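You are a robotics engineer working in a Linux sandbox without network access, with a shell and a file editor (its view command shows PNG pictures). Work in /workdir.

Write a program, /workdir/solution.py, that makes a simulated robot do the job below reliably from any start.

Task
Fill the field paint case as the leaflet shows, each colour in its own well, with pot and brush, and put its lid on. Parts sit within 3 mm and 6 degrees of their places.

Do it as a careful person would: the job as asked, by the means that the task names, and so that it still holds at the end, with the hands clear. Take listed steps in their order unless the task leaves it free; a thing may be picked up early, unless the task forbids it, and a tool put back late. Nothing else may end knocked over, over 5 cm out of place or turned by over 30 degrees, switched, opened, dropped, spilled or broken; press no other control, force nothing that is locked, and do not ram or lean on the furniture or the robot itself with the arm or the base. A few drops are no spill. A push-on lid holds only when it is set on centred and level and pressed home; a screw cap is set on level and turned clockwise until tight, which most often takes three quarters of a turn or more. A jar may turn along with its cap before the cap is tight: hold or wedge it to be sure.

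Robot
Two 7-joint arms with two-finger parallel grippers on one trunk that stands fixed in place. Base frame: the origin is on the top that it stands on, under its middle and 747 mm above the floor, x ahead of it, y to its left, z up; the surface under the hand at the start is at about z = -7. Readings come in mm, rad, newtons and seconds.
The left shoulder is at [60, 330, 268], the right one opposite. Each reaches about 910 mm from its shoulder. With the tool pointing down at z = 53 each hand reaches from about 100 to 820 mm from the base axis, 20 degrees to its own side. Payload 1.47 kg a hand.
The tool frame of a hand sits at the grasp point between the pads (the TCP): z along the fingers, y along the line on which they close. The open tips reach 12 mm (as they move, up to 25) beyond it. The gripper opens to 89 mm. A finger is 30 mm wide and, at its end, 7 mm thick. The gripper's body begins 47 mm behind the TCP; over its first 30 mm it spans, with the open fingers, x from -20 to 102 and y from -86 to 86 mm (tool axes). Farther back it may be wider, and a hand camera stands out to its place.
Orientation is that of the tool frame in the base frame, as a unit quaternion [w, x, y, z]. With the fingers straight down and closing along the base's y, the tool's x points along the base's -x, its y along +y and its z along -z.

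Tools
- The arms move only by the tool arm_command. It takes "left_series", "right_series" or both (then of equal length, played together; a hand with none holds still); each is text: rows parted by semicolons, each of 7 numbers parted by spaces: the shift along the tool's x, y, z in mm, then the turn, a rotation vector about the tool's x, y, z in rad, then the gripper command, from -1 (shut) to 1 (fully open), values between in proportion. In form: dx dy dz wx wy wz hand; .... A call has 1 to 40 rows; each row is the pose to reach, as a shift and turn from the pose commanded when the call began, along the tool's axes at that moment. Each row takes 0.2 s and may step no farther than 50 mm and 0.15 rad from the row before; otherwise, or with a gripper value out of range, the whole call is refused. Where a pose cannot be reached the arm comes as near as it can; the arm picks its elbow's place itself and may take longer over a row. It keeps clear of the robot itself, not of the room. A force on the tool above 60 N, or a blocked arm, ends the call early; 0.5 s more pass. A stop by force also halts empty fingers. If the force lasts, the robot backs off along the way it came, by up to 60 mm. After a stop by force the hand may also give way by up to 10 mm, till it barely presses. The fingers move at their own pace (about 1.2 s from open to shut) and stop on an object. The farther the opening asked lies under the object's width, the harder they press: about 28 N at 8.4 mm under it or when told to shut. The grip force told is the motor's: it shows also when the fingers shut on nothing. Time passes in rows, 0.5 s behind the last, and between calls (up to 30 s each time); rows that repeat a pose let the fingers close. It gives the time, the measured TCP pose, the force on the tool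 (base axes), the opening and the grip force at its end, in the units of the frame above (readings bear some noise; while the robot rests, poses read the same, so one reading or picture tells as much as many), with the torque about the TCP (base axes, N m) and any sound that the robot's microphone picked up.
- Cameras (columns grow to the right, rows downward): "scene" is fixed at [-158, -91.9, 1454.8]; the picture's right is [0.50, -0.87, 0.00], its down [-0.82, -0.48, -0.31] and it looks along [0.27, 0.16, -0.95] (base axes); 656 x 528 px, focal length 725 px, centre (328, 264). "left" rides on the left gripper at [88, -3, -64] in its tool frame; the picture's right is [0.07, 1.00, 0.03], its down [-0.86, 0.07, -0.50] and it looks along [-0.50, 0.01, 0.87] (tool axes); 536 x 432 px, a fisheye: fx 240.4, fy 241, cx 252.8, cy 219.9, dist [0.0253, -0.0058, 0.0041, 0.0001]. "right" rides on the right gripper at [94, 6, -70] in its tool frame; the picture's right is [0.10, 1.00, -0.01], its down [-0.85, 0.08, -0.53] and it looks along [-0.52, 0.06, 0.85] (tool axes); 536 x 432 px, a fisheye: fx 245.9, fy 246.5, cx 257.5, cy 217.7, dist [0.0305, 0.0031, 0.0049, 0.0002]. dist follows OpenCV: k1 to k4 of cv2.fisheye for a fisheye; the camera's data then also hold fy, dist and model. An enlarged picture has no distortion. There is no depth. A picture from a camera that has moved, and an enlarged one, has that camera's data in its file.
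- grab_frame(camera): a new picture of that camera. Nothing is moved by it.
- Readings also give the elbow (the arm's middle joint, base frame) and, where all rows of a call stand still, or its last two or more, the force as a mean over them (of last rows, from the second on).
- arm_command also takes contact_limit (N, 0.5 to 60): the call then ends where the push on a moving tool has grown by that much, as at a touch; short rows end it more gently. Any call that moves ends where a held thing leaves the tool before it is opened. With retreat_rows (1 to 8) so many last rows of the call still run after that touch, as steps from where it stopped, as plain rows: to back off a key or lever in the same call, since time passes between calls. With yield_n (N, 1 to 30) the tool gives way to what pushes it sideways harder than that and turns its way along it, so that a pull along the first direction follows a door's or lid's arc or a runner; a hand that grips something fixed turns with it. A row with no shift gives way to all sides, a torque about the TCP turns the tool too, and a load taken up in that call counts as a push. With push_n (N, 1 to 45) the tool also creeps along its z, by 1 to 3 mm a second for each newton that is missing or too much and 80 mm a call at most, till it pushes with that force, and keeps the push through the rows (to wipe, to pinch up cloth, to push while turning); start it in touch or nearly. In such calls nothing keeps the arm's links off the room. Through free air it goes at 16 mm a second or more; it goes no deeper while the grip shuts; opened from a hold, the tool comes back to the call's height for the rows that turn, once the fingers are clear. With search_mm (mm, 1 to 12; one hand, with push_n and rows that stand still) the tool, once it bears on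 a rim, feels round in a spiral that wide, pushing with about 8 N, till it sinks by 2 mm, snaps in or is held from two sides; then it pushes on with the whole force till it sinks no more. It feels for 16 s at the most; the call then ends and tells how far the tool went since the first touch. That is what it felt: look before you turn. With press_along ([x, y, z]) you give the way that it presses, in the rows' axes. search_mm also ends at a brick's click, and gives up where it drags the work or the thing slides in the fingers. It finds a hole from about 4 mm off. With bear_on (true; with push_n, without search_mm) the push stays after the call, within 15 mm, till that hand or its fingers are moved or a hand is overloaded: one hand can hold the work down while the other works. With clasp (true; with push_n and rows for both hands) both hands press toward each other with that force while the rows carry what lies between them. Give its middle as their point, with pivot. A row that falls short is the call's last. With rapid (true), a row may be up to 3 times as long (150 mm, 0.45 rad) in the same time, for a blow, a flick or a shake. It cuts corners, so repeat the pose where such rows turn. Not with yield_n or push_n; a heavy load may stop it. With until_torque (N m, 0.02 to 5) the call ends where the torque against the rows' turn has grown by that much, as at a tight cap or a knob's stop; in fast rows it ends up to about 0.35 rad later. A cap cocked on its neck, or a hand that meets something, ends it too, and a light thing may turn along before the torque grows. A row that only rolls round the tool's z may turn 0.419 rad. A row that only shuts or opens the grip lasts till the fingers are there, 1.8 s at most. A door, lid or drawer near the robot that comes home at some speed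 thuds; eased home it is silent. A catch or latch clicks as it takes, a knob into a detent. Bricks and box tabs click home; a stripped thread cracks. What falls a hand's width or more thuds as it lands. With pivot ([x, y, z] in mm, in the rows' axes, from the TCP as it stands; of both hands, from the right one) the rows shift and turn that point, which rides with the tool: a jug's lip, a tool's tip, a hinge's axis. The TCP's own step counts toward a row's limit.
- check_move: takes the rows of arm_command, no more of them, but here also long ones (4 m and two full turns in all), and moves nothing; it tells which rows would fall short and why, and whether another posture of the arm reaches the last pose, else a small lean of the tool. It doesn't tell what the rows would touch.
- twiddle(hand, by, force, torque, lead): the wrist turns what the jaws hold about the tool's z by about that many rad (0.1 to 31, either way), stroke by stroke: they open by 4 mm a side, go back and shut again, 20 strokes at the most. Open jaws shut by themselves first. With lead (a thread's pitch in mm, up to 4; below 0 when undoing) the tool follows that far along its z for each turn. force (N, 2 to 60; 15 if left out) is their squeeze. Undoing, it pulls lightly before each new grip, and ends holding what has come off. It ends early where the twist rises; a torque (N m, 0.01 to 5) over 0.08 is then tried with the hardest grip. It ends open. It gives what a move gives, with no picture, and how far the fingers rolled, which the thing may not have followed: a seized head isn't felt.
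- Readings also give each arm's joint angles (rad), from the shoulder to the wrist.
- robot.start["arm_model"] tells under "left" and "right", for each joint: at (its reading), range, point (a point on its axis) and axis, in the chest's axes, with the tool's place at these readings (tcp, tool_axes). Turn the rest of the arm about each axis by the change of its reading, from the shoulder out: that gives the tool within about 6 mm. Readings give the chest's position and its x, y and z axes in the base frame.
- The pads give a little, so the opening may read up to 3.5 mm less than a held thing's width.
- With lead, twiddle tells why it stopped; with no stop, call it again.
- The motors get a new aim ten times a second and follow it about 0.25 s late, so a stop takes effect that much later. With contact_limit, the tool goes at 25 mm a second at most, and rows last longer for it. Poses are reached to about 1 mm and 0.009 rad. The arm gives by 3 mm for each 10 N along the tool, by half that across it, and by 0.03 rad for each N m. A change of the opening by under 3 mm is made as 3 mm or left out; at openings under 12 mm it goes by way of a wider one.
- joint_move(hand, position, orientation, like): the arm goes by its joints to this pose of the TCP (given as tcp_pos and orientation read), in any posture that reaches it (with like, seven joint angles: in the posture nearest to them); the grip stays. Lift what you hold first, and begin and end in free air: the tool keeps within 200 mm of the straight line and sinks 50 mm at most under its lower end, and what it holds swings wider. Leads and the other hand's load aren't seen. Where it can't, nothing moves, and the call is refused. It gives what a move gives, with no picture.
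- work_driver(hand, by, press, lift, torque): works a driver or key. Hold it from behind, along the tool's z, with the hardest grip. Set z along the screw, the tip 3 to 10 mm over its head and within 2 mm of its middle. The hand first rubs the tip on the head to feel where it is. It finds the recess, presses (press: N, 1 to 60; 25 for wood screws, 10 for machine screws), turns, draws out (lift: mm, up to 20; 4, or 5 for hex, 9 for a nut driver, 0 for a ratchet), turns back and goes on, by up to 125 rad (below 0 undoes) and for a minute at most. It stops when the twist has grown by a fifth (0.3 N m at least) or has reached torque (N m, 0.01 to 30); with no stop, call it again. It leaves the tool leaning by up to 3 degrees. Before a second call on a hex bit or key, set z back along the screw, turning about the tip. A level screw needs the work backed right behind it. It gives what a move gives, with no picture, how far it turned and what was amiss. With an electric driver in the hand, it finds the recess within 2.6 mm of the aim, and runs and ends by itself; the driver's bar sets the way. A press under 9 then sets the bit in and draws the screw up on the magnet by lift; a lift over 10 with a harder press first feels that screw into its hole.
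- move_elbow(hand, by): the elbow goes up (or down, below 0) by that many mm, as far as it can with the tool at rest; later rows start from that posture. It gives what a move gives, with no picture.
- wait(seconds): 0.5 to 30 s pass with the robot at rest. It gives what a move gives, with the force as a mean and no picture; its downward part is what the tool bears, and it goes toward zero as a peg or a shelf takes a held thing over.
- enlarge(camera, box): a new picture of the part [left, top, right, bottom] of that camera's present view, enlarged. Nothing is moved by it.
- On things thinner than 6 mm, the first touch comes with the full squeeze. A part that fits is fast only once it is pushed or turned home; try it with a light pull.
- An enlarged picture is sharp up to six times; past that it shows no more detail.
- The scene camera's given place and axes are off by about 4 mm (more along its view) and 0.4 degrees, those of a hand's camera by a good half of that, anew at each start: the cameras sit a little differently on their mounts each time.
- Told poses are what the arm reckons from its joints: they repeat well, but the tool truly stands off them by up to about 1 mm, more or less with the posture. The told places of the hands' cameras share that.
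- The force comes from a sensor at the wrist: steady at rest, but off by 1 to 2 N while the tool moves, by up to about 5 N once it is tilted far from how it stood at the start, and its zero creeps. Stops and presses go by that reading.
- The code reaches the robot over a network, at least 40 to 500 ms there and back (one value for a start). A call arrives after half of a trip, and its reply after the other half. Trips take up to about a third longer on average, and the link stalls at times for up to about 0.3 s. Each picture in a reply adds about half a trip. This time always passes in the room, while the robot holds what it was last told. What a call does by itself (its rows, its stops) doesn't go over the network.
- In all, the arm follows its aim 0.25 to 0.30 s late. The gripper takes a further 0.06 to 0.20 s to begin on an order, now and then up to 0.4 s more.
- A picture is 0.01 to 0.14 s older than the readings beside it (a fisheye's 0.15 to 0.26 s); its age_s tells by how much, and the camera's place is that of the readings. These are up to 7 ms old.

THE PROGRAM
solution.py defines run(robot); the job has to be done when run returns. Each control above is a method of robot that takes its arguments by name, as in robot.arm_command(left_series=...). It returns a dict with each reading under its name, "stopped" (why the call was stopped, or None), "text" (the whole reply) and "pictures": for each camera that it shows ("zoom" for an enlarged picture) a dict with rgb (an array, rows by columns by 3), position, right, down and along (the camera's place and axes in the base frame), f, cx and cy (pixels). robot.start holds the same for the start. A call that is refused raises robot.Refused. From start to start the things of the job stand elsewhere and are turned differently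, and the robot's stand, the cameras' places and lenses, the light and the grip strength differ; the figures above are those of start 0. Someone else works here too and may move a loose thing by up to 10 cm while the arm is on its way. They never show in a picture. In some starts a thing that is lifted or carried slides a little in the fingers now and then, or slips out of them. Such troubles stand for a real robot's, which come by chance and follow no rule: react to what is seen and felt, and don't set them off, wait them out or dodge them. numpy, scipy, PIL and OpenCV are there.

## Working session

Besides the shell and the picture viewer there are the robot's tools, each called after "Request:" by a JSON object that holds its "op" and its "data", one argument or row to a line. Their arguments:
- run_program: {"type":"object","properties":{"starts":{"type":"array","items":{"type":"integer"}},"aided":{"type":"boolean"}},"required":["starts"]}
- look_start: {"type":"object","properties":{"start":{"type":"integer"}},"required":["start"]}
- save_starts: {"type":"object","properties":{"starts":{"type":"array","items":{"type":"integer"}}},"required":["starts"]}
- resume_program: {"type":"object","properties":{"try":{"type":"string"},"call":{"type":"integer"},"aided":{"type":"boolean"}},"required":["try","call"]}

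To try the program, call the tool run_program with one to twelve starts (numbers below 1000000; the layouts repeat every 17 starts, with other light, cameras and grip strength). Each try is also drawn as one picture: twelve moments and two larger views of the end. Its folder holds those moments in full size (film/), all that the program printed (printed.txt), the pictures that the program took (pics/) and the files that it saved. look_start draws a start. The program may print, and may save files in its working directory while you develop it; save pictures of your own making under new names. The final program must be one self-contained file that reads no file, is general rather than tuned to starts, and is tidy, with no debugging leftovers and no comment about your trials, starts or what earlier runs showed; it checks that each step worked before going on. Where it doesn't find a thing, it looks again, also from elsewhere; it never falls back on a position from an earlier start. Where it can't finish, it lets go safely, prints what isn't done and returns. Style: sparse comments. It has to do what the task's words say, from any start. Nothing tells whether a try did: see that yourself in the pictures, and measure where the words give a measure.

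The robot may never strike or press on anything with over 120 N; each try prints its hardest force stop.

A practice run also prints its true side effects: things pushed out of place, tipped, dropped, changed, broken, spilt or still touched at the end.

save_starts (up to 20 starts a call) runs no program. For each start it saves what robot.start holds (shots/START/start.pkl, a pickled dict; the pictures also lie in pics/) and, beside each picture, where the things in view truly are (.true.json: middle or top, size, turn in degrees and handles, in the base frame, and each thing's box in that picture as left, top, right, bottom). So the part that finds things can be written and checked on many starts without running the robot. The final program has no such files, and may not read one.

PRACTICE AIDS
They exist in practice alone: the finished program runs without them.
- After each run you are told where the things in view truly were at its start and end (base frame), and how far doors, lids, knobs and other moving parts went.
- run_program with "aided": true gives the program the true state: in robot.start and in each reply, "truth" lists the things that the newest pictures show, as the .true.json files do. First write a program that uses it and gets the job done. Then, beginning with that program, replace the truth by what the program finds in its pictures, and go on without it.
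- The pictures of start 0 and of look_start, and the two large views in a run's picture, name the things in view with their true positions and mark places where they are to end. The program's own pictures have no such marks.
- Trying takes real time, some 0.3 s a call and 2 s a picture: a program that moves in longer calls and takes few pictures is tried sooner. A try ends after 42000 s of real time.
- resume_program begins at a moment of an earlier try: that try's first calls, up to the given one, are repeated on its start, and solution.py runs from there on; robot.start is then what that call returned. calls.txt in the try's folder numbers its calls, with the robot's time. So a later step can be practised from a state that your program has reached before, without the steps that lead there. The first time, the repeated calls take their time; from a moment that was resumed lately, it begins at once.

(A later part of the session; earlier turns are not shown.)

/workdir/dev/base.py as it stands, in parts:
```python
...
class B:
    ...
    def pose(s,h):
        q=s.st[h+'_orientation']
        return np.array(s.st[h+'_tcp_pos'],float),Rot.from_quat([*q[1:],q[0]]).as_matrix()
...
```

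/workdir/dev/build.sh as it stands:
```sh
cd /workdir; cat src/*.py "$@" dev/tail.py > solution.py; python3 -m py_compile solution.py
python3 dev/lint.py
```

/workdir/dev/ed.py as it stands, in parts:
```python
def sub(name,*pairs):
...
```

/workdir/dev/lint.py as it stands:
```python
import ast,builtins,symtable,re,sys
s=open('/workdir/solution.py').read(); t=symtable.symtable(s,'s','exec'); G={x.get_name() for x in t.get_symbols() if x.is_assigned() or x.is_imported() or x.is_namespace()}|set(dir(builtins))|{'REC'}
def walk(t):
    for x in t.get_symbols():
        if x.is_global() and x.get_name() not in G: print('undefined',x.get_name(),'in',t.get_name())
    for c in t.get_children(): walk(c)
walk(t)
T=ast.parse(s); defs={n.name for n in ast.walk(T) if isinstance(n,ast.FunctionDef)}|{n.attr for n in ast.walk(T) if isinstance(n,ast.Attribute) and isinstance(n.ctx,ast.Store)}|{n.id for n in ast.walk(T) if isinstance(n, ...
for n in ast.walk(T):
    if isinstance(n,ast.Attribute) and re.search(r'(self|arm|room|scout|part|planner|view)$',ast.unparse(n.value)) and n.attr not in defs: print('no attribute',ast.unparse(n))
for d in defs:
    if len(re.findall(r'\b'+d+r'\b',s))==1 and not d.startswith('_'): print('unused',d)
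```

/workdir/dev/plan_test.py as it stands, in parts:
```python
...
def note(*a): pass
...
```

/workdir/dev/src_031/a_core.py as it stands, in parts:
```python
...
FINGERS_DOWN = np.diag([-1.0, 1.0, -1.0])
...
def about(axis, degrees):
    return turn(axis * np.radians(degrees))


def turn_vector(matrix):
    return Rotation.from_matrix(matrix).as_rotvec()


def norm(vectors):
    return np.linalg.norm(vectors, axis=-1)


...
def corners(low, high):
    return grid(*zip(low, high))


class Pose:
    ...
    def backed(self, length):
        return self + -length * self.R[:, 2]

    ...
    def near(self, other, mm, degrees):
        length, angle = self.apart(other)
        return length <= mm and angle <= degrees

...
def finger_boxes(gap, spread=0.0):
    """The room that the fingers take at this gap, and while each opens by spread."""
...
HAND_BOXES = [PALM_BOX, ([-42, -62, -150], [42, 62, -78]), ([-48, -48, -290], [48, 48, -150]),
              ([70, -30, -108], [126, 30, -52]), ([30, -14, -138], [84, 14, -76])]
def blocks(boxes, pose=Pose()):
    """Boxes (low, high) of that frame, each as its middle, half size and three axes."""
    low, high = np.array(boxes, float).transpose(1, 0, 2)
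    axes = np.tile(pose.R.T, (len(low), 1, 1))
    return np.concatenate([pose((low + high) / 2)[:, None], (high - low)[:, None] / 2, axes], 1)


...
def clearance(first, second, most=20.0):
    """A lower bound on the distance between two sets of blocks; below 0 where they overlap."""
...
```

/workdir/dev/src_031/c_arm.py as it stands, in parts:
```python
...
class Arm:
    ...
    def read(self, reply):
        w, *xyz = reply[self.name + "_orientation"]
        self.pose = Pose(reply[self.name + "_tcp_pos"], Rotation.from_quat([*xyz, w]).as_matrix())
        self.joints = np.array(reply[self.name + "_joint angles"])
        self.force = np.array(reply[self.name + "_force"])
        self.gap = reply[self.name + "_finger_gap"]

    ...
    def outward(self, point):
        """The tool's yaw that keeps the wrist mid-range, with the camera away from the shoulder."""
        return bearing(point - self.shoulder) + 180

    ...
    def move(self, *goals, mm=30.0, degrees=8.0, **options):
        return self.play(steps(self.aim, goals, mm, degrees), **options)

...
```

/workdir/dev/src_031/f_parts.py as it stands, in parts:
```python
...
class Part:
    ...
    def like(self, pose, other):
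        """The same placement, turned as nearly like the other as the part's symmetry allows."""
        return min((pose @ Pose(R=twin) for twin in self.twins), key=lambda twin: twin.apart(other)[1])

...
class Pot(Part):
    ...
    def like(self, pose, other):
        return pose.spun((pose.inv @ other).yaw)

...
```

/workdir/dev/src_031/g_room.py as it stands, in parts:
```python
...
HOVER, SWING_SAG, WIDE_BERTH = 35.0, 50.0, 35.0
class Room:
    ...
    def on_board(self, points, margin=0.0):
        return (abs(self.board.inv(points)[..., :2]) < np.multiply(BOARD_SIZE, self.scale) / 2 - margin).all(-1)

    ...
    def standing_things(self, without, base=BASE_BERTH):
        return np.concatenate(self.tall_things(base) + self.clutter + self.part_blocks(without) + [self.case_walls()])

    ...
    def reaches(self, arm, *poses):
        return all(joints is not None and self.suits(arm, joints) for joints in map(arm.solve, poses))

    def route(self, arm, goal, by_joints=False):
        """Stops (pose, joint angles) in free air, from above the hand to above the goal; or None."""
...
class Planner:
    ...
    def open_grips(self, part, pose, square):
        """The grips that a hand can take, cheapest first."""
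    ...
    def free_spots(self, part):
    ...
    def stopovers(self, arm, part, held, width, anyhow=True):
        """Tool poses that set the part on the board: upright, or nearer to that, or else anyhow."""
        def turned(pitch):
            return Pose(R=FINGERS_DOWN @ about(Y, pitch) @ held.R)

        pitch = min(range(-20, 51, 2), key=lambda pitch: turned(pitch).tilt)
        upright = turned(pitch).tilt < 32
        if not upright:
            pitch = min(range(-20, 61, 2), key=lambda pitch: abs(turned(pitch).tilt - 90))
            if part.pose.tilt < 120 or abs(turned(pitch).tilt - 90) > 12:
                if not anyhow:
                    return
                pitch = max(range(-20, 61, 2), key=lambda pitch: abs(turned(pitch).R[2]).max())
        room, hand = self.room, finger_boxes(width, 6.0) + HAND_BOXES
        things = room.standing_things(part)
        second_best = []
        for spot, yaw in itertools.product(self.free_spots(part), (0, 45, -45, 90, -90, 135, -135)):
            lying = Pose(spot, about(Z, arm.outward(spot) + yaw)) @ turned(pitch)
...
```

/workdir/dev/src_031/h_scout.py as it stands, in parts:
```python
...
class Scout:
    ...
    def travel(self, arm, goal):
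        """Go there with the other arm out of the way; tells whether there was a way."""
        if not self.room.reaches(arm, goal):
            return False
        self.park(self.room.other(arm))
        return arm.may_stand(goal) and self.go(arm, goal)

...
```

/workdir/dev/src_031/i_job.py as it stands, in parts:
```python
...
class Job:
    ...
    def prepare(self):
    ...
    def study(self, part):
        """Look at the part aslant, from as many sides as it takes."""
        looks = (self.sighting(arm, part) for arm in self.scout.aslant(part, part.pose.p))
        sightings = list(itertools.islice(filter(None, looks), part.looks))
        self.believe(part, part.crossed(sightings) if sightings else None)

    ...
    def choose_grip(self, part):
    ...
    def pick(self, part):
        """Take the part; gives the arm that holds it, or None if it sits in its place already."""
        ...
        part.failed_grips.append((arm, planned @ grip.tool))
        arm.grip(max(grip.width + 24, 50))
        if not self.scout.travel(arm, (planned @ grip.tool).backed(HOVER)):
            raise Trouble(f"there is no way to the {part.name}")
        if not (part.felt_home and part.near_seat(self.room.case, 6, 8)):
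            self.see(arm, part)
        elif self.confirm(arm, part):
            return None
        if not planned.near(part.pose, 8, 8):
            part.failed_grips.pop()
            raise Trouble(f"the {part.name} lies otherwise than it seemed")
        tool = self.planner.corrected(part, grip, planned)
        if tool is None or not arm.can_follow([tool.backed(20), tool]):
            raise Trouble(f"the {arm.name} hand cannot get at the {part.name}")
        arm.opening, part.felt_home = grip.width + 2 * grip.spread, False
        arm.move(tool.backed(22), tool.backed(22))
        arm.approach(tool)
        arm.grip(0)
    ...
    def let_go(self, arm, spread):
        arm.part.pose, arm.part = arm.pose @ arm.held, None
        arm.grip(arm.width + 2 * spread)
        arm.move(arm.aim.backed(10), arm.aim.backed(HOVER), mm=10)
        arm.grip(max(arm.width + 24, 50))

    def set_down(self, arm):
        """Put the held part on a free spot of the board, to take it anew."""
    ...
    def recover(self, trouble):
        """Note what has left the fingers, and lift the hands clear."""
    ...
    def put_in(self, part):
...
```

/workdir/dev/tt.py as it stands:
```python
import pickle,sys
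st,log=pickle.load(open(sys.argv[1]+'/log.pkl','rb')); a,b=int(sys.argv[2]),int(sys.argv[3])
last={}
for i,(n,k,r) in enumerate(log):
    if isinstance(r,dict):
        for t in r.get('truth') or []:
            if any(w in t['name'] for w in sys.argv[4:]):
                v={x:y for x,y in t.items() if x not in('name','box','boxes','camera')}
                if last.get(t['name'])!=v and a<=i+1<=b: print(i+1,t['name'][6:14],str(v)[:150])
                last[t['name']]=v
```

```bash
cd /workdir && cat dev/p.sh; grep -n "pan 4" runs/031_start41/notes.txt | cut -c1-170 | head -70; cat runs/031_start41/printed.txt
```

```text
# p.sh RUN START from to count [pattern]
awk -v a=$3 -v b=$4 '{n=substr($1,2)+0; if(n>=a&&n<=b) print}' /workdir/runs/0$1_start$2/notes.txt | grep -v " case \|forced" | grep "${6:-.}" | sed 's/ t[0-9]* / /; s/  */ /g; s/\(\.[0-9]\)[0-9]\([] ]\)/\1\2/g; s/TROUBLE/T/' | cut -c1-125 | head -$5; echo
75:#175 t171 assign pan 4 [  33.84 -211.7     3.19] 0.00 0.76 [1.01 0.65 0.83] [0.95 0.57 0.71]
121:#280 t278 grip pan 4 left 14.99 31.76 8.00 [ -4.8   0.  -24.8   0.   20.    0. ]
122:#290 t301 exam pan 4 [  33.84 -211.7     3.19] 0.82 1.65 [-0.4 -0.8  1.4 -0.2  1.6 -0.1]
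124:#297 t308 held pan 4 0.65 [ 0.1 -0.4 -0.4  1.1 -0.2  0.6] 31.60
127:#314 t329 exam pan 4 [ 182.79 -125.     13.49] 0.68 178.01 [ 0.1 -0.3 -0.6 -3.5  1.3 -0.4]
128:#315 t329 exam pan 4 [ 108.11 -291.97   11.71] 0.76 1.08 [ -63.   -12.8    9.7  100.2 -139.9  -10.2]
129:#319 t333 cross pan 4 0.68 0.79 [ 183.79 -124.9    15.38] 179.08 True
130:#321 t333 grip pan 4 right 12.02 31.76 8.00 [ -4.8   0.   24.8   0.  160.    0. ]
131:#327 t341 exam pan 4 [ 184.45 -124.22   16.36] 0.68 179.73 [ 1.5 -1.2  1.   0.  -0.3 -0.1]
133:#334 t348 held pan 4 0.67 [-0.6  0.1  0.5  1.1 -3.   1.7] 31.60
135:#348 t365 exam pan 4 [ 407.77 -103.94   13.61] 0.75 179.16 [ 2.8 -1.4 -3.2 -0.3 -0.6 -1.5]
136:#350 t365 grip pan 4 right 13.22 31.76 8.00 [  4.8   0.   24.8 177.3   0.  -31.3]
137:#356 t372 exam pan 4 [ 407.2  -101.14   16.65] 0.66 179.82 [-1.  -1.1  1.5 -0.1 -0.2  0. ]
138:#356 t372 TROUBLE the pan 4 lies otherwise than it seemed
139:#363 t380 exam pan 4 [ 408.07 -102.34   13.59] 0.76 179.28 [-1.7  1.4 -2.7 -0.7 -0.2  0.2]
140:#365 t380 grip pan 4 right 13.26 31.76 8.00 [  4.8   0.   24.9 177.3   0.  -31.3]
141:#371 t389 exam pan 4 [ 408.19 -102.93   13.82] 0.68 179.87 [-2.3  0.2 -1.2 -0.8 -0.2 -0.1]
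142:#371 t389 TROUBLE the pan 4 lies otherwise than it seemed
143:#378 t395 exam pan 4 [ 408.04 -102.41   13.59] 0.77 179.31 [ 1.   1.5 -2.9 -0.5  0.5 -0. ]
144:#380 t395 grip pan 4 right 12.53 31.76 8.00 [ -4.7   0.   24.7   0.  160.    0. ]
145:#386 t403 exam pan 4 [ 409.74 -101.73   16.45] 0.66 179.82 [ 1.2 -1.2  1.1  0.5 -0.3  0.1]
146:#386 t403 TROUBLE the pan 4 lies otherwise than it seemed
147:#393 t410 exam pan 4 [ 408.29 -102.47   13.59] 0.68 179.64 [-1.1  1.3 -2.8  0.1 -0.3 -0.1]
148:#395 t410 grip pan 4 right 13.22 31.76 8.00 [  4.8   0.   24.8 177.3   0.  -31.3]
149:#401 t418 exam pan 4 [ 407.22 -101.06   16.53] 0.67 179.84 [-1.3 -1.6  0.9 -0.1 -0.1  0.1]
150:#401 t418 TROUBLE the pan 4 lies otherwise than it seemed
151:#408 t425 exam pan 4 [ 408.52 -102.62   13.59] 0.77 179.16 [-1.5  0.7 -2.6 -0.8 -0.3  0.2]
152:#410 t425 grip pan 4 right 13.27 31.76 8.00 [  4.8   0.   25.  177.3   0.  -31.3]
153:#416 t434 exam pan 4 [ 408.07 -102.98   13.86] 0.68 179.74 [-2.5 -0.1 -1.1 -0.8 -0.1 -0.2]
154:#416 t434 TROUBLE the pan 4 lies otherwise than it seemed
155:#423 t441 exam pan 4 [ 408.23 -102.27   13.59] 0.77 179.15 [   0.9    1.5   -3.3   -1.    -0.9 -180. ]
156:#425 t441 grip pan 4 right 12.30 31.76 8.00 [ -4.7   0.   24.7   0.  160.    0. ]
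157:#431 t448 exam pan 4 [ 409.84 -101.7    16.85] 0.66 179.77 [ 1.  -1.3  1.6  0.7 -0.4  0.1]
158:#431 t448 TROUBLE the pan 4 lies otherwise than it seemed
159:#438 t454 exam pan 4 [ 408.28 -102.48   13.59] 0.75 179.36 [-1.   1.4 -3.2 -0.5 -0.4  0.2]
160:#440 t454 grip pan 4 right 13.21 31.76 8.00 [ -4.8   0.   24.8   0.  160.    0. ]
161:#446 t462 exam pan 4 [ 407.14 -101.31   16.65] 0.67 179.80 [1.2 1.5 1.2 0.2 0.1 0.1]
162:#446 t462 TROUBLE the pan 4 lies otherwise than it seemed
163:#453 t470 exam pan 4 [ 408.33 -102.8    13.59] 0.77 179.16 [   1.1   -1.1   -2.7   -0.5    1.2 -179.8]
164:#455 t470 grip pan 4 right 13.27 31.76 8.00 [ -4.8   0.   25.    0.  160.    0. ]
165:#461 t478 exam pan 4 [ 408.37 -102.8    13.86] 0.69 179.91 [  2.7  -0.3  -1.6   0.4  -1.4 179.8]
166:#461 t478 TROUBLE the pan 4 lies otherwise than it seemed
167:#468 t485 exam pan 4 [ 408.12 -102.46   13.59] 0.77 179.26 [-0.9 -1.3 -2.7  0.5 -0.6 -0. ]
168:#470 t485 grip pan 4 right 12.31 31.76 8.00 [  4.7   0.   24.7 177.3   0.  -31.3]
169:#476 t492 exam pan 4 [ 408.27 -102.7    13.82] 0.68 179.91 [-2.1 -0.  -1.4 -0.6  0.6  0.1]
170:#476 t492 TROUBLE the pan 4 lies otherwise than it seemed
171:#483 t499 exam pan 4 [ 408.24 -102.73   13.59] 0.70 179.60 [   1.3   -1.4   -2.9   -0.5    0.4 -179.9]
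172:#485 t499 grip pan 4 right 13.22 31.76 8.00 [ -4.8   0.   24.8   0.  160.    0. ]
173:#491 t506 exam pan 4 [ 407.12 -101.2    16.47] 0.68 179.79 [   1.3    1.3    1.6   -0.1    0.3 -179.9]
174:#491 t506 TROUBLE the pan 4 lies otherwise than it seemed
175:#498 t514 exam pan 4 [ 408.35 -101.81   13.59] 0.77 179.21 [   2.1   -1.1   -3.1   -0.4    1.2 -179.8]
176:#500 t514 grip pan 4 right 13.26 31.76 8.00 [ -4.8   0.   25.    0.  160.    0. ]
177:#506 t522 exam pan 4 [ 408.98 -104.1    16.66] 0.67 179.87 [  3.7  -1.2   1.2   0.5  -1.3 179.8]
178:#506 t522 TROUBLE the pan 4 lies otherwise than it seemed
179:#513 t529 exam pan 4 [ 408.02 -102.42   13.59] 0.77 179.33 [-1.2 -1.5 -3.   0.4 -0.5  0. ]
180:#515 t529 grip pan 4 right 12.53 31.76 8.00 [  4.7   0.   24.7 177.3   0.  -31.3]
181:#521 t536 exam pan 4 [ 409.77 -101.53   16.57] 0.66 179.89 [-1.   1.2  1.2 -0.5  0.5  0.1]
182:#521 t536 TROUBLE the pan 4 lies otherwise than it seemed
394:#972 t1036 grip pan 4 right 13.24 31.76 8.00 [ -4.8   0.   24.8   0.  160.    0. ]
395:#979 t1045 exam pan 4 [ 408.32 -102.47   13.59] 0.67 179.88 [ 2.4 -0.4 -1.4  0.1 -0.   0.1]
396:#979 t1045 TROUBLE the pan 4 lies otherwise than it seemed
397:#986 t1051 exam pan 4 [ 407.96 -101.81   13.59] 0.51 176.19 [ 1.6  0.7  0.3  3.2  2.1 -1.3]
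398:#989 t1055 grip pan 4 left 22.58 31.76 8.00 [  1.3   0.   27.1 177.3   0.  -31.3]
399:#996 t1067 exam pan 4 [ 406.93 -103.2    13.27] 0.68 179.52 [-1.5  0.6 -1.2  3.2  1.6  1.3]
401:#1003 t1074 held pan 4 0.59 [ 0.9  0.6  0.6 -1.1  1.2  1.8] 31.60
404:#1020 t1102 exam pan 4 [ 214.08 -221.96   14.53] 0.69 0.85 [  -0.5    0.6    0.3    0.6 -178.5    2.5]
405:#1024 t1107 cross pan 4 0.69 0.83 [ 214.74 -221.84   14.42] 0.34 True
406:#1028 t1111 grip pan 4 left 11.99 31.76 8.00 [   0.     0.   -23.3   -0.    -0.  -180. ]
407:#1035 t1123 exam pan 4 [ 215.01 -222.41   13.59] 0.84 0.81 [-0.3 -0.2  0.9 -0.  -0.8 -0. ]
411:#1054 t1143 exam pan 4 [ 231.67 -188.9    15.33] 0.82 1.84 [-0.1  0.5  0.4  2.   4.1 -0.7]
Done: the case is filled and its lid is on.
real 1284 s, cpu 79 s, 278 MB
```

```bash
cd /workdir && python3 dev/tt.py runs/030_start15 350 470 pot | head; python3 dev/pp.py runs/030_start15 377 378; cat dev/pp.py
```

```text
358 water po {'centre': [358.0, 241.0, 17.0], 'size': [40.0, 40.0, 21.0], 'yaw': 61.0, 'tilt': 0, 'foot_top_z': [7.0, 28.0]}
359 water po {'centre': [358.0, 241.0, 52.0], 'size': [40.0, 40.0, 21.0], 'yaw': 61.0, 'tilt': 0, 'foot_top_z': [42.0, 62.0]}
360 water po {'centre': [358.0, 241.0, 52.0], 'size': [40.0, 40.0, 21.0], 'yaw': 61.0, 'tilt': 0, 'foot_top_z': [41.0, 62.0]}
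362 water po {'centre': [401.0, 33.0, 17.0], 'size': [40.0, 40.0, 21.0], 'yaw': 166.0, 'tilt': 180, 'foot_top_z': [7.0, 28.0]}
import pickle,sys,glob,cv2
sys.path.insert(0,'/workdir/dev'); from mont import mont
run=sys.argv[1]; st,log=pickle.load(open(run+'/log.pkl','rb'))
pics=sorted(glob.glob(run+'/pics/*_zoom.png'),key=lambda f:int(f.split('/')[-1].split('_')[0]))
idx=[i+1 for i,l in enumerate(log) if l[0]=='enlarge' and not isinstance(l[2],str)]
ims=[]
for c in map(int,sys.argv[2:]):
    j=min(range(len(idx)),key=lambda j:abs(idx[j]-c)); im=cv2.imread(pics[j])[:,:,::-1].copy(); cv2.putText(im,str(idx[j]),(5,25),0,0.8,(255,255,0),2); ims.append(im)
mont(ims,min(3,len(ims)))
```

```bash
cd /workdir && cat dev/ed.py && cat > /tmp/e.py <<'EOF'
exec(open('/workdir/dev/ed.py').read())
sub('i', ("""        if not planned.near(part.pose, 8, 8):
""", """        part.pose = part.like(part.pose, planned)
        if not planned.near(part.pose, 8, 8):
"""))
sub('g', ("""        upright = turned(pitch).tilt < 32
""", """        slack = 14 if anyhow else 0
        upright = turned(pitch).tilt < 31 + slack
"""), ("abs(turned(pitch).tilt - 90) > 12:", "abs(turned(pitch).tilt - 90) > 3 + slack:"))
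EOF
python3 /tmp/e.py
cat > dev/exp9.py <<'EOF'


def topple(self, part, by):
    room, planner, scout = self.room, self.planner, self.scout
    lean = -min(55, by // 2 // 10 * 10 + 10)
    for grip in planner.open_grips(part, part.pose, False):
        pitch = np.degrees(turn_vector(FINGERS_DOWN.T @ part.like(Pose(R=grip.tool.R.T), Pose(R=FINGERS_DOWN)).R.T))[1]
        if abs(pitch - lean) < 6 and grip.width < 45 and room.route(grip.arm, (part.pose @ grip.tool).backed(HOVER)):
            break
    else:
        return note('NO TOPPLE GRIP', part.name)
    self.choose_grip = lambda part: grip
    try: arm = self.pick(part)
    finally: del self.choose_grip
    things, hand = room.standing_things(part), finger_boxes(arm.width, 6.0) + HAND_BOXES
    for spot, yaw in itertools.product(planner.free_spots(part), (0, 45, -45, 90, -90, 135, -135)):
        lying = Pose(spot, about(Z, arm.outward(spot) + yaw)) @ Pose(R=FINGERS_DOWN @ about(Y, min(62, by + pitch)) @ arm.held.R)
        lying += (spot[2] - lying(corners(part.low, part.high))[:, 2].min()) * Z
        tool = lying @ arm.held.inv
        if norm((spot - arm.shoulder)[:2]) > 250 and clearance(blocks(hand, tool), things) > 6 and room.reaches(arm, tool, tool + 45 * Z, tool.backed(HOVER)) and scout.travel(arm, tool + 45 * Z):
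            arm.move(tool + (8 if by > 100 else 2) * Z, mm=5)
            self.let_go(arm, 6.0); part.lost = True
            return note('TOPPLED', part.name, lying.tilt, lying.p)
    self.set_down(arm)

def work(self):
    self.prepare()
    room = self.room
    easy = [p for p in self.pans if not p.lost and room.on_board(p.pose.p, 20)]
    for part, by in list(zip(easy, (125, 125, 90, 125))):
        try: topple(self, part, by)
        except Trouble as t: self.recover(t)
        self.put_in(part)
Job.work = work
EOF
sh dev/build.sh dev/exp9.py
```

```text
def sub(name,*pairs):
    import glob
    p=glob.glob('/workdir/src/'+name+'*.py')[0]; s=open(p).read()
    for pair in pairs:
        if len(pair)==2:
            assert s.count(pair[0])==1,(s.count(pair[0]),pair[0]); s=s.replace(*pair)
        else:
            a=s.index(pair[0]); b=s.index(pair[1],a+1) if pair[1] else len(s); s=s[:a]+pair[2]+s[b:]
    open(p,'w').write(s)
```

```bash
cd /workdir && python3 - <<'EOF'
s=open('dev/exp9.py').read()
a=s.index("        pitch = np.degrees(turn_vector"); b=s.index("\n",a)
s=s[:a]+"        pitch = np.degrees(np.arcsin(grip.tool.R[2, 0]))"+s[b:]
open('dev/exp9.py','w').write(s)
EOF
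sh dev/build.sh dev/exp9.py
```

```text
(no output)
```

Request:
{"op": "run_program", "data": {
  "starts": [3,7],
  "aided": true
}}

```text
start 3: the program ran to its end; ended at 379 s after 313 calls; force stops 0; side effects: none; picture: runs/032_start3/film.png
truly, at the start (base frame, mm): large yellow paint pan middle [233.0, -176.0, 10.0], turned -52.0 degrees; large orange paint pan middle [299.0, 305.0, 10.0], turned 5.0 degrees; large red paint pan middle [109.0, 70.0, 0.0], turned 79.0 degrees; large pink paint pan middle [206.0, 263.0, 10.0], turned -130.0 degrees; large purple paint pan middle [115.0, -179.0, 0.0], turned 153.0 degrees; large blue paint pan middle [250.0, 332.0, 10.0], turned 104.0 degrees; large teal paint pan middle [225.0, 183.0, 10.0], turned -78.0 degrees; large green paint pan middle [230.0, -300.0, 0.0], turned 165.0 degrees; large beige paint pan middle [299.0, -181.0, 10.0], turned 10.0 degrees; large brown paint pan middle [169.0, 366.0, 0.0], turned 101.0 degrees; large grey paint pan middle [159.0, 30.0, 0.0], turned 7.0 degrees; large black paint pan middle [376.0, -329.0, 10.0], turned 121.0 degrees; steel water pot middle [354.0, 240.0, 14.0], turned 51.0 degrees; red travel brush middle [402.0, 131.0, 16.0], turned -80.0 degrees; paint case lid middle [476.0, -249.0, 19.0], turned -80.0 degrees; teal t-shirt middle [283.0, 577.0, 24.0], its own corners (two of the hem, then the upper outer ends) [[202.0, 584.0, -5.0], [277.0, 547.0, -2.0], [286.0, 491.0, -5.0], [213.0, 655.0, -5.0]], the middle of its top edge [384.0, 570.0, 3.0], 18% lying open
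truly, at the end (base frame, mm): large yellow paint pan middle [233.0, -176.0, 10.0], turned -52.0 degrees; large orange paint pan middle [316.0, 82.0, 15.0], turned -79.0 degrees; large red paint pan middle [109.0, 70.0, 0.0], turned 79.0 degrees; large pink paint pan middle [326.0, 29.0, 15.0], turned -80.0 degrees; large purple paint pan middle [115.0, -179.0, 0.0], turned 153.0 degrees; large blue paint pan middle [250.0, 332.0, 10.0], turned 104.0 degrees; large teal paint pan middle [262.0, 99.0, 15.0], turned -79.0 degrees; large green paint pan middle [230.0, -300.0, 0.0], turned 165.0 degrees; large beige paint pan middle [271.0, 47.0, 15.0], turned 100.0 degrees; large brown paint pan middle [169.0, 366.0, 0.0], turned 101.0 degrees; large grey paint pan middle [159.0, 30.0, 0.0], turned 7.0 degrees; large black paint pan middle [376.0, -329.0, 10.0], turned 121.0 degrees; steel water pot middle [354.0, 240.0, 14.0], turned 51.0 degrees; red travel brush middle [402.0, 131.0, 16.0], turned -80.0 degrees; paint case lid middle [476.0, -249.0, 19.0], turned -80.0 degrees; teal t-shirt middle [283.0, 577.0, 24.0], its own corners (two of the hem, then the upper outer ends) [[202.0, 584.0, -5.0], [277.0, 547.0, -2.0], [286.0, 491.0, -5.0], [213.0, 655.0, -5.0]], the middle of its top edge [384.0, 570.0, 3.0], 18% lying open
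Not done. Not in place: pan 1, pan 3, pan 5, pan 6, pan 8, pan 10, pan 11, pan 12, brush, pot, lid
real 430 s, cpu 50 s, 276 MB

start 7: the program ran to its end; ended at 364 s after 351 calls; force stops 0; side effects: none; picture: runs/032_start7/film.png
truly, at the start (base frame, mm): large yellow paint pan middle [250.0, -118.0, 14.0], turned -150.0 degrees; large orange paint pan middle [351.0, 185.0, 14.0], turned -164.0 degrees; large red paint pan middle [186.0, 141.0, 3.0], turned 89.0 degrees; large pink paint pan middle [34.0, -211.0, 3.0], turned 149.0 degrees; large purple paint pan middle [168.0, -264.0, 14.0], turned -35.0 degrees; large blue paint pan middle [333.0, 239.0, 14.0], turned 141.0 degrees; large teal paint pan middle [315.0, 348.0, 14.0], turned 84.0 degrees; large green paint pan middle [34.0, -105.0, 3.0], turned -78.0 degrees; large beige paint pan middle [89.0, -92.0, 3.0], turned -151.0 degrees; large brown paint pan middle [224.0, -277.0, 14.0], turned -140.0 degrees; large grey paint pan middle [425.0, 338.0, 14.0], turned -114.0 degrees; large black paint pan middle [278.0, 248.0, 14.0], turned -95.0 degrees; steel water pot middle [492.0, 179.0, 18.0], turned 5.0 degrees; red travel brush middle [438.0, 106.0, 19.0], turned -101.0 degrees; paint case lid middle [360.0, -276.0, 22.0], turned -109.0 degrees; field paint case middle [290.0, 30.0, 21.0], turned -101.0 degrees
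truly, at the end (base frame, mm): large yellow paint pan middle [350.0, 115.0, 18.0], turned -101.0 degrees; large orange paint pan middle [345.0, 89.0, 18.0], turned 79.0 degrees; large red paint pan middle [186.0, 141.0, 3.0], turned 89.0 degrees; large pink paint pan middle [34.0, -211.0, 3.0], turned 149.0 degrees; large purple paint pan middle [330.0, 12.0, 18.0], turned 79.0 degrees; large blue paint pan middle [325.0, -14.0, 18.0], turned 80.0 degrees; large teal paint pan middle [315.0, 348.0, 14.0], turned 84.0 degrees; large green paint pan middle [34.0, -105.0, 3.0], turned -78.0 degrees; large beige paint pan middle [89.0, -92.0, 3.0], turned -151.0 degrees; large brown paint pan middle [225.0, -277.0, 14.0], turned -140.0 degrees; large grey paint pan middle [425.0, 338.0, 14.0], turned -114.0 degrees; large black paint pan middle [278.0, 248.0, 14.0], turned -95.0 degrees; steel water pot middle [492.0, 179.0, 18.0], turned 5.0 degrees; red travel brush middle [438.0, 106.0, 19.0], turned -101.0 degrees; paint case lid middle [360.0, -276.0, 22.0], turned -109.0 degrees; folded teal t-shirt middle [242.0, 729.0, 29.0], turned -100.0 degrees
Not done. Not in place: pan 3, pan 4, pan 7, pan 8, pan 9, pan 10, pan 11, pan 12, brush, pot, lid
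real 434 s, cpu 53 s, 275 MB
```

```bash
cd /workdir && for s in 3 7; do sh dev/p.sh 32 $s 0 9999 60 "TOPP\|stopover\|T \|TROUB\|SEATED\|cross\|grip"; done
```

```text
#175 NO TOPPLE GRIP pan 2
#178 grip pan 2 left 7.1 32.4 8.0 [ 0. 0. -23.2 -0. -0. -180. ]
#205 SEATED pan 2 [ 0.4 -0.1 0.6 0. -0. 0.6]
#205 NO TOPPLE GRIP pan 4
#211 grip pan 4 right 10.7 32.4 8.0 [ 0. 0. -23.2 0. 0. 0. ]
#241 SEATED pan 4 [-0.2 -0. 0.2 -0. 0. 0.1]
#241 NO TOPPLE GRIP pan 7
#247 grip pan 7 left 3.9 32.4 8.0 [ 0. 0. -23.2 -0. -0. -180. ]
#275 SEATED pan 7 [ 0.5 0.2 0.5 -0. -0. 0.5]
#275 NO TOPPLE GRIP pan 9
#281 grip pan 9 right 4.3 32.4 8.0 [ 0. 0. -23.2 -0. -0. -180. ]
#309 SEATED pan 9 [-0.1 0.1 0.1 -0. 0. -0.5]

#167 NO TOPPLE GRIP pan 1
#169 grip pan 1 right 36.4 31.7 2.0 [ 5. 0. -23.3 -0. -0. -180. ]
#196 SEATED pan 1 [-0.6 -0.2 0.7 -0. 0. 0.1]
#196 NO TOPPLE GRIP pan 2
#202 grip pan 2 left 12.9 31.7 5.0 [ 0. 0. -23.3 -0. -0. -180. ]
#230 SEATED pan 2 [0.2 0.4 0.4 0. 0. 0.6]
#230 NO TOPPLE GRIP pan 5
#257 grip pan 5 right 19.6 31.7 5.0 [ -5.4 -0. -25.4 -46.6 -0. -173.9]
#273 stopover [ 407.3 -101.5 40.6] 160.0 7.69
#286 grip pan 5 right 9.6 31.7 8.0 [ 0. 0. -23.3 -0. -0. -180. ]
#313 SEATED pan 5 [-0.3 -0.2 0.2 -0. 0. 0.1]
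#313 NO TOPPLE GRIP pan 6
#319 grip pan 6 left 8.6 31.7 8.0 [ 0. 0. -23.3 -0. -0. -180. ]
#347 SEATED pan 6 [ 0.2 0.1 0.3 -0. 0. 1. ]
```

```bash
cd /workdir && cat > /tmp/e.py <<'EOF'
exec(open('/workdir/dev/ed.py').read())
sub('g', ("slack = 14 if anyhow else 0", "slack = 10 if anyhow else 0"), ("> 3 + slack:", "> 11 + slack:"),
 ("pitch = min(range(-20, 61, 2), key=lambda pitch: abs(turned(pitch).tilt - 90))", "pitch = min(range(-22, 65, 2), key=lambda pitch: abs(turned(pitch).tilt - 90))"))
EOF
python3 /tmp/e.py
cat > dev/exp9.py <<'EOF'


FLIP = Pose(R=about(Y, 180))
def topple(self, part):
    true = part.pose
    part.pose = true @ FLIP
    try: grip = self.choose_grip(part)
    finally: part.pose = true
    self.choose_grip = lambda part: grip._replace(tool=FLIP @ grip.tool)
    try: arm = self.pick(part)
    finally: del self.choose_grip
    arm.held, part.pose = arm.held @ FLIP, part.pose @ FLIP
    self.set_down(arm)
    part.pose = part.pose @ FLIP
    note('TOPPLED', part.name, part.pose.tilt)

def work(self):
    self.prepare()
    room = self.room
    easy = [p for p in self.pans if not p.lost and room.on_board(p.pose.p, 20)]
    for part, times in list(zip(EXP_PARTS(room, easy), (2, 2, 1, 2))):
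        try:
            for k in range(times):
                if k: self.study(part)
                topple(self, part)
        except Trouble as t: self.recover(t)
        part.lost, part.stopovers = True, Counter()
        self.put_in(part)
Job.work = work
EXP_PARTS = lambda room, easy: easy
EOF
sh dev/build.sh dev/exp9.py
```

```text
(no output)
```

Request:
{"op": "run_program", "data": {
  "starts": [3,7],
  "aided": true
}}

```text
start 3: the program ran to its end; ended at 1047 s after 844 calls; force stops 0; side effects: none; picture: runs/033_start3/film.png
truly, at the start (base frame, mm): large yellow paint pan middle [233.0, -176.0, 10.0], turned -52.0 degrees; large orange paint pan middle [299.0, 305.0, 10.0], turned 5.0 degrees; large red paint pan middle [109.0, 70.0, 0.0], turned 79.0 degrees; large pink paint pan middle [206.0, 263.0, 10.0], turned -130.0 degrees; large purple paint pan middle [115.0, -179.0, 0.0], turned 153.0 degrees; large blue paint pan middle [250.0, 332.0, 10.0], turned 104.0 degrees; large teal paint pan middle [225.0, 183.0, 10.0], turned -78.0 degrees; large green paint pan middle [230.0, -300.0, 0.0], turned 165.0 degrees; large beige paint pan middle [299.0, -181.0, 10.0], turned 10.0 degrees; large brown paint pan middle [169.0, 366.0, 0.0], turned 101.0 degrees; large grey paint pan middle [159.0, 30.0, 0.0], turned 7.0 degrees; large black paint pan middle [376.0, -329.0, 10.0], turned 121.0 degrees; steel water pot middle [354.0, 240.0, 14.0], turned 51.0 degrees; red travel brush middle [402.0, 131.0, 16.0], turned -80.0 degrees; paint case lid middle [476.0, -249.0, 19.0], turned -80.0 degrees; teal t-shirt middle [283.0, 577.0, 24.0], its own corners (two of the hem, then the upper outer ends) [[202.0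, 584.0, -5.0], [277.0, 547.0, -2.0], [286.0, 491.0, -5.0], [213.0, 655.0, -5.0]], the middle of its top edge [384.0, 570.0, 3.0], 18% lying open
truly, at the end (base frame, mm): large yellow paint pan middle [233.0, -176.0, 10.0], turned -52.0 degrees; large orange paint pan middle [317.0, 81.0, 15.0], turned -80.0 degrees; large red paint pan middle [109.0, 70.0, 0.0], turned 79.0 degrees; large pink paint pan middle [252.0, 206.0, 15.0], turned -146.0 degrees; large purple paint pan middle [115.0, -179.0, 0.0], turned 153.0 degrees; large blue paint pan middle [250.0, 332.0, 10.0], turned 104.0 degrees; large teal paint pan middle [276.0, 192.0, 21.0], turned -121.0 degrees; large green paint pan middle [230.0, -300.0, 0.0], turned 165.0 degrees; large beige paint pan middle [271.0, 45.0, 15.0], turned -78.0 degrees; large brown paint pan middle [169.0, 366.0, 0.0], turned 101.0 degrees; large grey paint pan middle [159.0, 30.0, 0.0], turned 7.0 degrees; large black paint pan middle [376.0, -329.0, 10.0], turned 121.0 degrees; steel water pot middle [354.0, 240.0, 14.0], turned 51.0 degrees; red travel brush middle [402.0, 131.0, 16.0], turned -80.0 degrees; paint case lid middle [476.0, -249.0, 19.0], turned -80.0 degrees; teal t-shirt middle [283.0, 577.0, 24.0], its own corners (two of the hem, then the upper outer ends) [[202.0, 584.0, -5.0], [277.0, 547.0, -2.0], [286.0, 491.0, -5.0], [213.0, 655.0, -5.0]], the middle of its top edge [384.0, 570.0, 3.0], 18% lying open
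Not done. Not in place: pan 1, pan 3, pan 4, pan 5, pan 6, pan 7, pan 8, pan 10, pan 11, pan 12, brush, pot, lid
real 1148 s, cpu 58 s, 274 MB

start 7: the program ran to its end; ended at 834 s after 825 calls; force stops 0; side effects: none; picture: runs/033_start7/film.png
truly, at the start (base frame, mm): large yellow paint pan middle [250.0, -118.0, 14.0], turned -150.0 degrees; large orange paint pan middle [351.0, 185.0, 14.0], turned -164.0 degrees; large red paint pan middle [186.0, 141.0, 3.0], turned 89.0 degrees; large pink paint pan middle [34.0, -211.0, 3.0], turned 149.0 degrees; large purple paint pan middle [168.0, -264.0, 14.0], turned -35.0 degrees; large blue paint pan middle [333.0, 239.0, 14.0], turned 141.0 degrees; large teal paint pan middle [315.0, 348.0, 14.0], turned 84.0 degrees; large green paint pan middle [34.0, -105.0, 3.0], turned -78.0 degrees; large beige paint pan middle [89.0, -92.0, 3.0], turned -151.0 degrees; large brown paint pan middle [224.0, -277.0, 14.0], turned -140.0 degrees; large grey paint pan middle [425.0, 338.0, 14.0], turned -114.0 degrees; large black paint pan middle [278.0, 248.0, 14.0], turned -95.0 degrees; steel water pot middle [492.0, 179.0, 18.0], turned 5.0 degrees; red travel brush middle [438.0, 106.0, 19.0], turned -101.0 degrees; paint case lid middle [360.0, -276.0, 22.0], turned -109.0 degrees; field paint case middle [290.0, 30.0, 21.0], turned -101.0 degrees
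truly, at the end (base frame, mm): large yellow paint pan middle [415.0, 228.0, 14.0], turned -106.0 degrees; large orange paint pan middle [344.0, 90.0, 18.0], turned 79.0 degrees; large red paint pan middle [186.0, 141.0, 3.0], turned 89.0 degrees; large pink paint pan middle [34.0, -211.0, 3.0], turned 149.0 degrees; large purple paint pan middle [328.0, 13.0, 18.0], turned 80.0 degrees; large blue paint pan middle [479.0, 266.0, 14.0], turned 171.0 degrees; large teal paint pan middle [315.0, 348.0, 14.0], turned 84.0 degrees; large green paint pan middle [34.0, -105.0, 3.0], turned -78.0 degrees; large beige paint pan middle [89.0, -92.0, 3.0], turned -151.0 degrees; large brown paint pan middle [225.0, -277.0, 14.0], turned -140.0 degrees; large grey paint pan middle [425.0, 338.0, 14.0], turned -114.0 degrees; large black paint pan middle [278.0, 248.0, 14.0], turned -95.0 degrees; steel water pot middle [492.0, 179.0, 18.0], turned 5.0 degrees; red travel brush middle [438.0, 106.0, 19.0], turned -101.0 degrees; paint case lid middle [360.0, -276.0, 22.0], turned -109.0 degrees; folded teal t-shirt middle [242.0, 729.0, 29.0], turned -100.0 degrees
Leaving the pan 6 for now: the pan 6 is nowhere to be seen
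Not done. Not in place: pan 1, pan 3, pan 4, pan 6, pan 7, pan 8, pan 9, pan 10, pan 11, pan 12, brush, pot, lid
real 988 s, cpu 69 s, 269 MB
```

```bash
cd /workdir && sh dev/p.sh 33 3 170 560 90 "TOPP\|stopover\|T \|TROUB\|SEATED\|cross\|grip\|exam\|held"
```

```text
#170 exam pan 12 [ 119.2 -183.3 8.4] 0.8 0.5 [-3.3 1.6 -5. 1.3 -1.5 -0.9]
#173 grip pan 2 left 10.5 32.4 8.0 [ -4.7 0. -24.7 31.3 -0. 177.3]
#179 exam pan 2 [299.4 304.8 10.9] 0.8 0.4 [ 0.5 0.3 1. 0.2 0.4 -0. ]
#187 stopover [448.1 -55.0 23.3] 116.0 96.00
#192 TOPPLED pan 2 83.87
#200 exam pan 2 [447.4 -79.2 21.4] 0.6 87.9 [-0.3 3.2 2.8 1. -4. -3.2]
#204 grip pan 2 left 8.0 32.4 8.0 [-18.7 0. 3.3 137.9 -0. 115.7]
#213 exam pan 2 [446.8 -78.9 15.4] 0.6 89.7 [ 1.9 0.5 -1.8 0. 0.3 0. ]
#221 stopover [432.9 -78.6 27.6 ] 130.0 30.00
#226 TOPPLED pan 2 150.21
#236 exam pan 2 [442.8 -78.6 10.2] 0.7 178.9 [ 0.2 0.1 -0.2 -1. 5.4 0.3]
#237 exam pan 2 [ 394.8 -144.0 9.8] 0.3 166.2 [ 3.3 0.9 5.3 2.3 3.8 -1. ]
#238 exam pan 2 [ 550.8 -114.3 22.0] 0.4 79.2 [ 17.1 -1.4 16.3 121.6 -121.4 11.1]
#239 exam pan 2 [546.2 -98.0 9.3] 0.4 81.7 [-16.4 0.1 -5.9 112.3 6.9 123.8]
#243 cross pan 2 0.7 0.8 [442.8 -78.3 11.2] 179.0 True
#247 grip pan 2 left 19.6 32.4 8.0 [ 4.8 0. 24.8 177.3 0. -31.3]
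#254 exam pan 2 [442.8 -78.3 11.2] 0.6 179.7 [ -1.4 -0.4 -0.9 -0.7 -1. 179.8]
#261 held pan 2 0.5 [-0.7 -0.1 -0.9 1.6 2. -2.7] 32.30
#264 stopover [448.2 -55.7 23.4] 116.0 97.96
#277 exam pan 2 [447.4 -79.0 22.5] 0.7 88.5 [ 2.4 1.8 4.4 1. -9.4 5.7]
#281 grip pan 2 left 8.0 32.4 8.0 [ 18.7 0. -3.3 115.7 0. -137.9]
#290 exam pan 2 [446.9 -80.6 15.4] 0.8 90.2 [-0.7 0.5 -0.3 -0.4 0.3 0.1]
#297 held pan 2 0.7 [ 0.3 0.3 -0.1 -0.4 0.3 0. ] 32.30
#300 stopover [432.6 -79. 27.9] 130.0 30.34
#314 exam pan 2 [447.3 -79.4 20.1] 0.8 0.5 [ 1.3 -0.7 -9.8 -0.2 -30.7 0.7]
#316 grip pan 2 right 9.3 32.4 8.0 [ 0. 0. -23.2 -0. -0. -180. ]
#322 exam pan 2 [443.3 -80.1 10.9] 0.8 0.8 [ 0.7 0.5 0.9 -0.1 -0.9 0. ]
#332 held pan 2 0.6 [ 0.2 -0.1 0.5 0.3 0. -0.2] 32.30
#343 exam pan 2 [317.0 80.9 15.4] 0.8 0.6 [ 0.6 0.1 0.5 0. -0.6 0.2]
#343 SEATED pan 2 [-0.3 -0.1 0.1 -0. 0. 0.2]
#345 grip pan 4 right 13.7 32.4 8.0 [ 4.7 0. -24.7 0. -20. 0. ]
#353 exam pan 4 [205.5 262.7 10.9] 0.8 0.6 [-1.5 0.6 0.7 0. -0.7 -0.3]
#359 T there is no place to set the pan 4 down
#364 held pan 4 0.3 [-13.3 0. -4. 1.1 -35.6 1. ] 32.30
#365 T there is no place to set the pan 4 down
#368 held pan 4 0.3 [-14.1 0.1 -3.6 0.1 -35.4 0. ] 32.30
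#369 T there is no place to set the pan 4 down
#372 held pan 4 0.3 [-12.8 -0. -4.4 2. -35.9 1.8] 32.30
#373 T there is no place to set the pan 4 down
#376 held pan 4 0.3 [-13.7 0.1 -3.9 0.3 -35.6 0.3] 32.30
#377 T there is no place to set the pan 4 down
#380 held pan 4 0.3 [-14. 0.3 -3.7 -1.4 -35.5 -1.4] 32.30
#381 T there is no place to set the pan 4 down
#384 held pan 4 0.3 [-2.9 0.2 0.4 0.4 6.8 1.2] 32.30
#385 T there is no place to set the pan 4 down
#388 held pan 4 0.3 [-3.2 0.2 0.5 0.5 6.6 1.3] 32.30
#389 T there is no place to set the pan 4 down
#392 held pan 4 0.3 [-3.3 0.2 0.6 0.5 6.7 1.3] 32.30
#393 T there is no place to set the pan 4 down
#396 held pan 4 0.3 [-13.8 0.1 -3.8 0.6 -35.4 0.5] 32.30
#397 T there is no place to set the pan 4 down
#400 held pan 4 0.3 [-14.7 0.2 -3.3 -1. -35.3 -1. ] 32.30
#401 T there is no place to set the pan 4 down
#404 held pan 4 0.3 [-3.2 0.2 0.5 0.5 6.7 1.3] 32.30
#405 T there is no place to set the pan 4 down
#408 held pan 4 0.3 [-3.3 0.2 0.6 0.5 6.7 1.3] 32.30
#409 T there is no place to set the pan 4 down
#412 held pan 4 0.3 [-15. 0.3 -3.1 -1.2 -35.1 -1.1] 32.30
#413 T there is no place to set the pan 4 down
#416 held pan 4 0.3 [-3.1 0.2 0.5 0.5 6.7 1.3] 32.30
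#417 T there is no place to set the pan 4 down
#429 grip pan 7 left 10.6 32.4 8.0 [ -4.7 0. -24.7 31.3 -0. 177.3]
#436 exam pan 7 [225.3 182.7 10.9] 0.8 0.2 [0.7 0.7 1.1 0.1 0.2 0. ]
#439 T the left hand met something
#448 exam pan 7 [225.7 182.8 12.6] 0.8 13.6 [ -0.3 -0.9 0.1 -13.5 2.3 0. ]
#449 exam pan 7 [252.8 206.6 15.7] 0.8 1.6 [ 0.8 0.5 -36. 85.9 -49.5 -94. ]
#450 exam pan 7 [263.5 101.1 16.2] 0.4 41.9 [-27.7 -3.9 13.6 3. 152.3 23. ]
#451 exam pan 7 [324.3 53.6 11.7] 0.4 1.1 [-6.4 -0.9 -3.1 -8.5 51.1 0.4]
#452 exam pan 7 [267.3 72.6 9.7] 0.4 2.2 [ -26.3 38. 34.6 -155.3 -5.8 19.1]
#456 cross pan 7 0.8 0.8 [225.3 182.8 10.3] 0.8 True
#458 grip pan 7 left 3.9 32.4 8.0 [ 0. 0. -23.2 -0. -0. -180. ]
#464 exam pan 7 [225.6 183.1 10.9] 0.8 0.9 [ 0.5 0.1 1.4 -0. -1. 0.1]
#467 T the left hand met something
#475 exam pan 7 [225.7 183.6 10.9] 0.8 0.6 [ 1. -0.4 0.4 0.5 -0.4 -0.2]
#479 grip pan 7 right 6.5 32.4 8.0 [ 0. 0. -23.2 0. 0. 0. ]
#486 exam pan 7 [225.7 182.8 10.9] 0.8 0.8 [-0.3 0. 0.9 0.1 0.8 -0.2]
#489 T the right hand met something
#500 exam pan 7 [225.8 182.5 10.9] 0.8 0.5 [-0.9 0. 0.1 -0.5 -0.3 0.6]
#502 grip pan 7 left 10.3 32.4 8.0 [ 0. 0. -23.2 0. 0. 0. ]
#508 exam pan 7 [225.6 183.4 10.9] 0.8 0.7 [-0.2 -0.4 0.7 0. 0.8 -0.2]
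#511 T the left hand met something
#519 exam pan 7 [225.3 183.0 10.9] 0.8 0.4 [-0.3 0.3 0.2 -0.4 0.2 -0.1]
#522 grip pan 7 right 13.7 32.4 8.0 [ 0. 0. -23.2 -0. -0. -180. ]
#529 exam pan 7 [225.5 183.3 10.9] 0.8 0.9 [ 1.3 0.4 0.8 -0. -0.9 -0.1]
#532 T the right hand met something
#543 exam pan 7 [226.0 182.7 10.9] 0.8 0.6 [-0.2 -0.6 0.2 0.4 -0.4 0. ]
#545 grip pan 7 left 23.9 32.4 8.0 [ 0. 0. -23.2 -0. -0. -180. ]
#551 exam pan 7 [225.5 182.8 10.9] 0.8 0.8 [ 0.4 0.3 1.1 -0. -0.9 0. ]
#554 T the left hand met something
```

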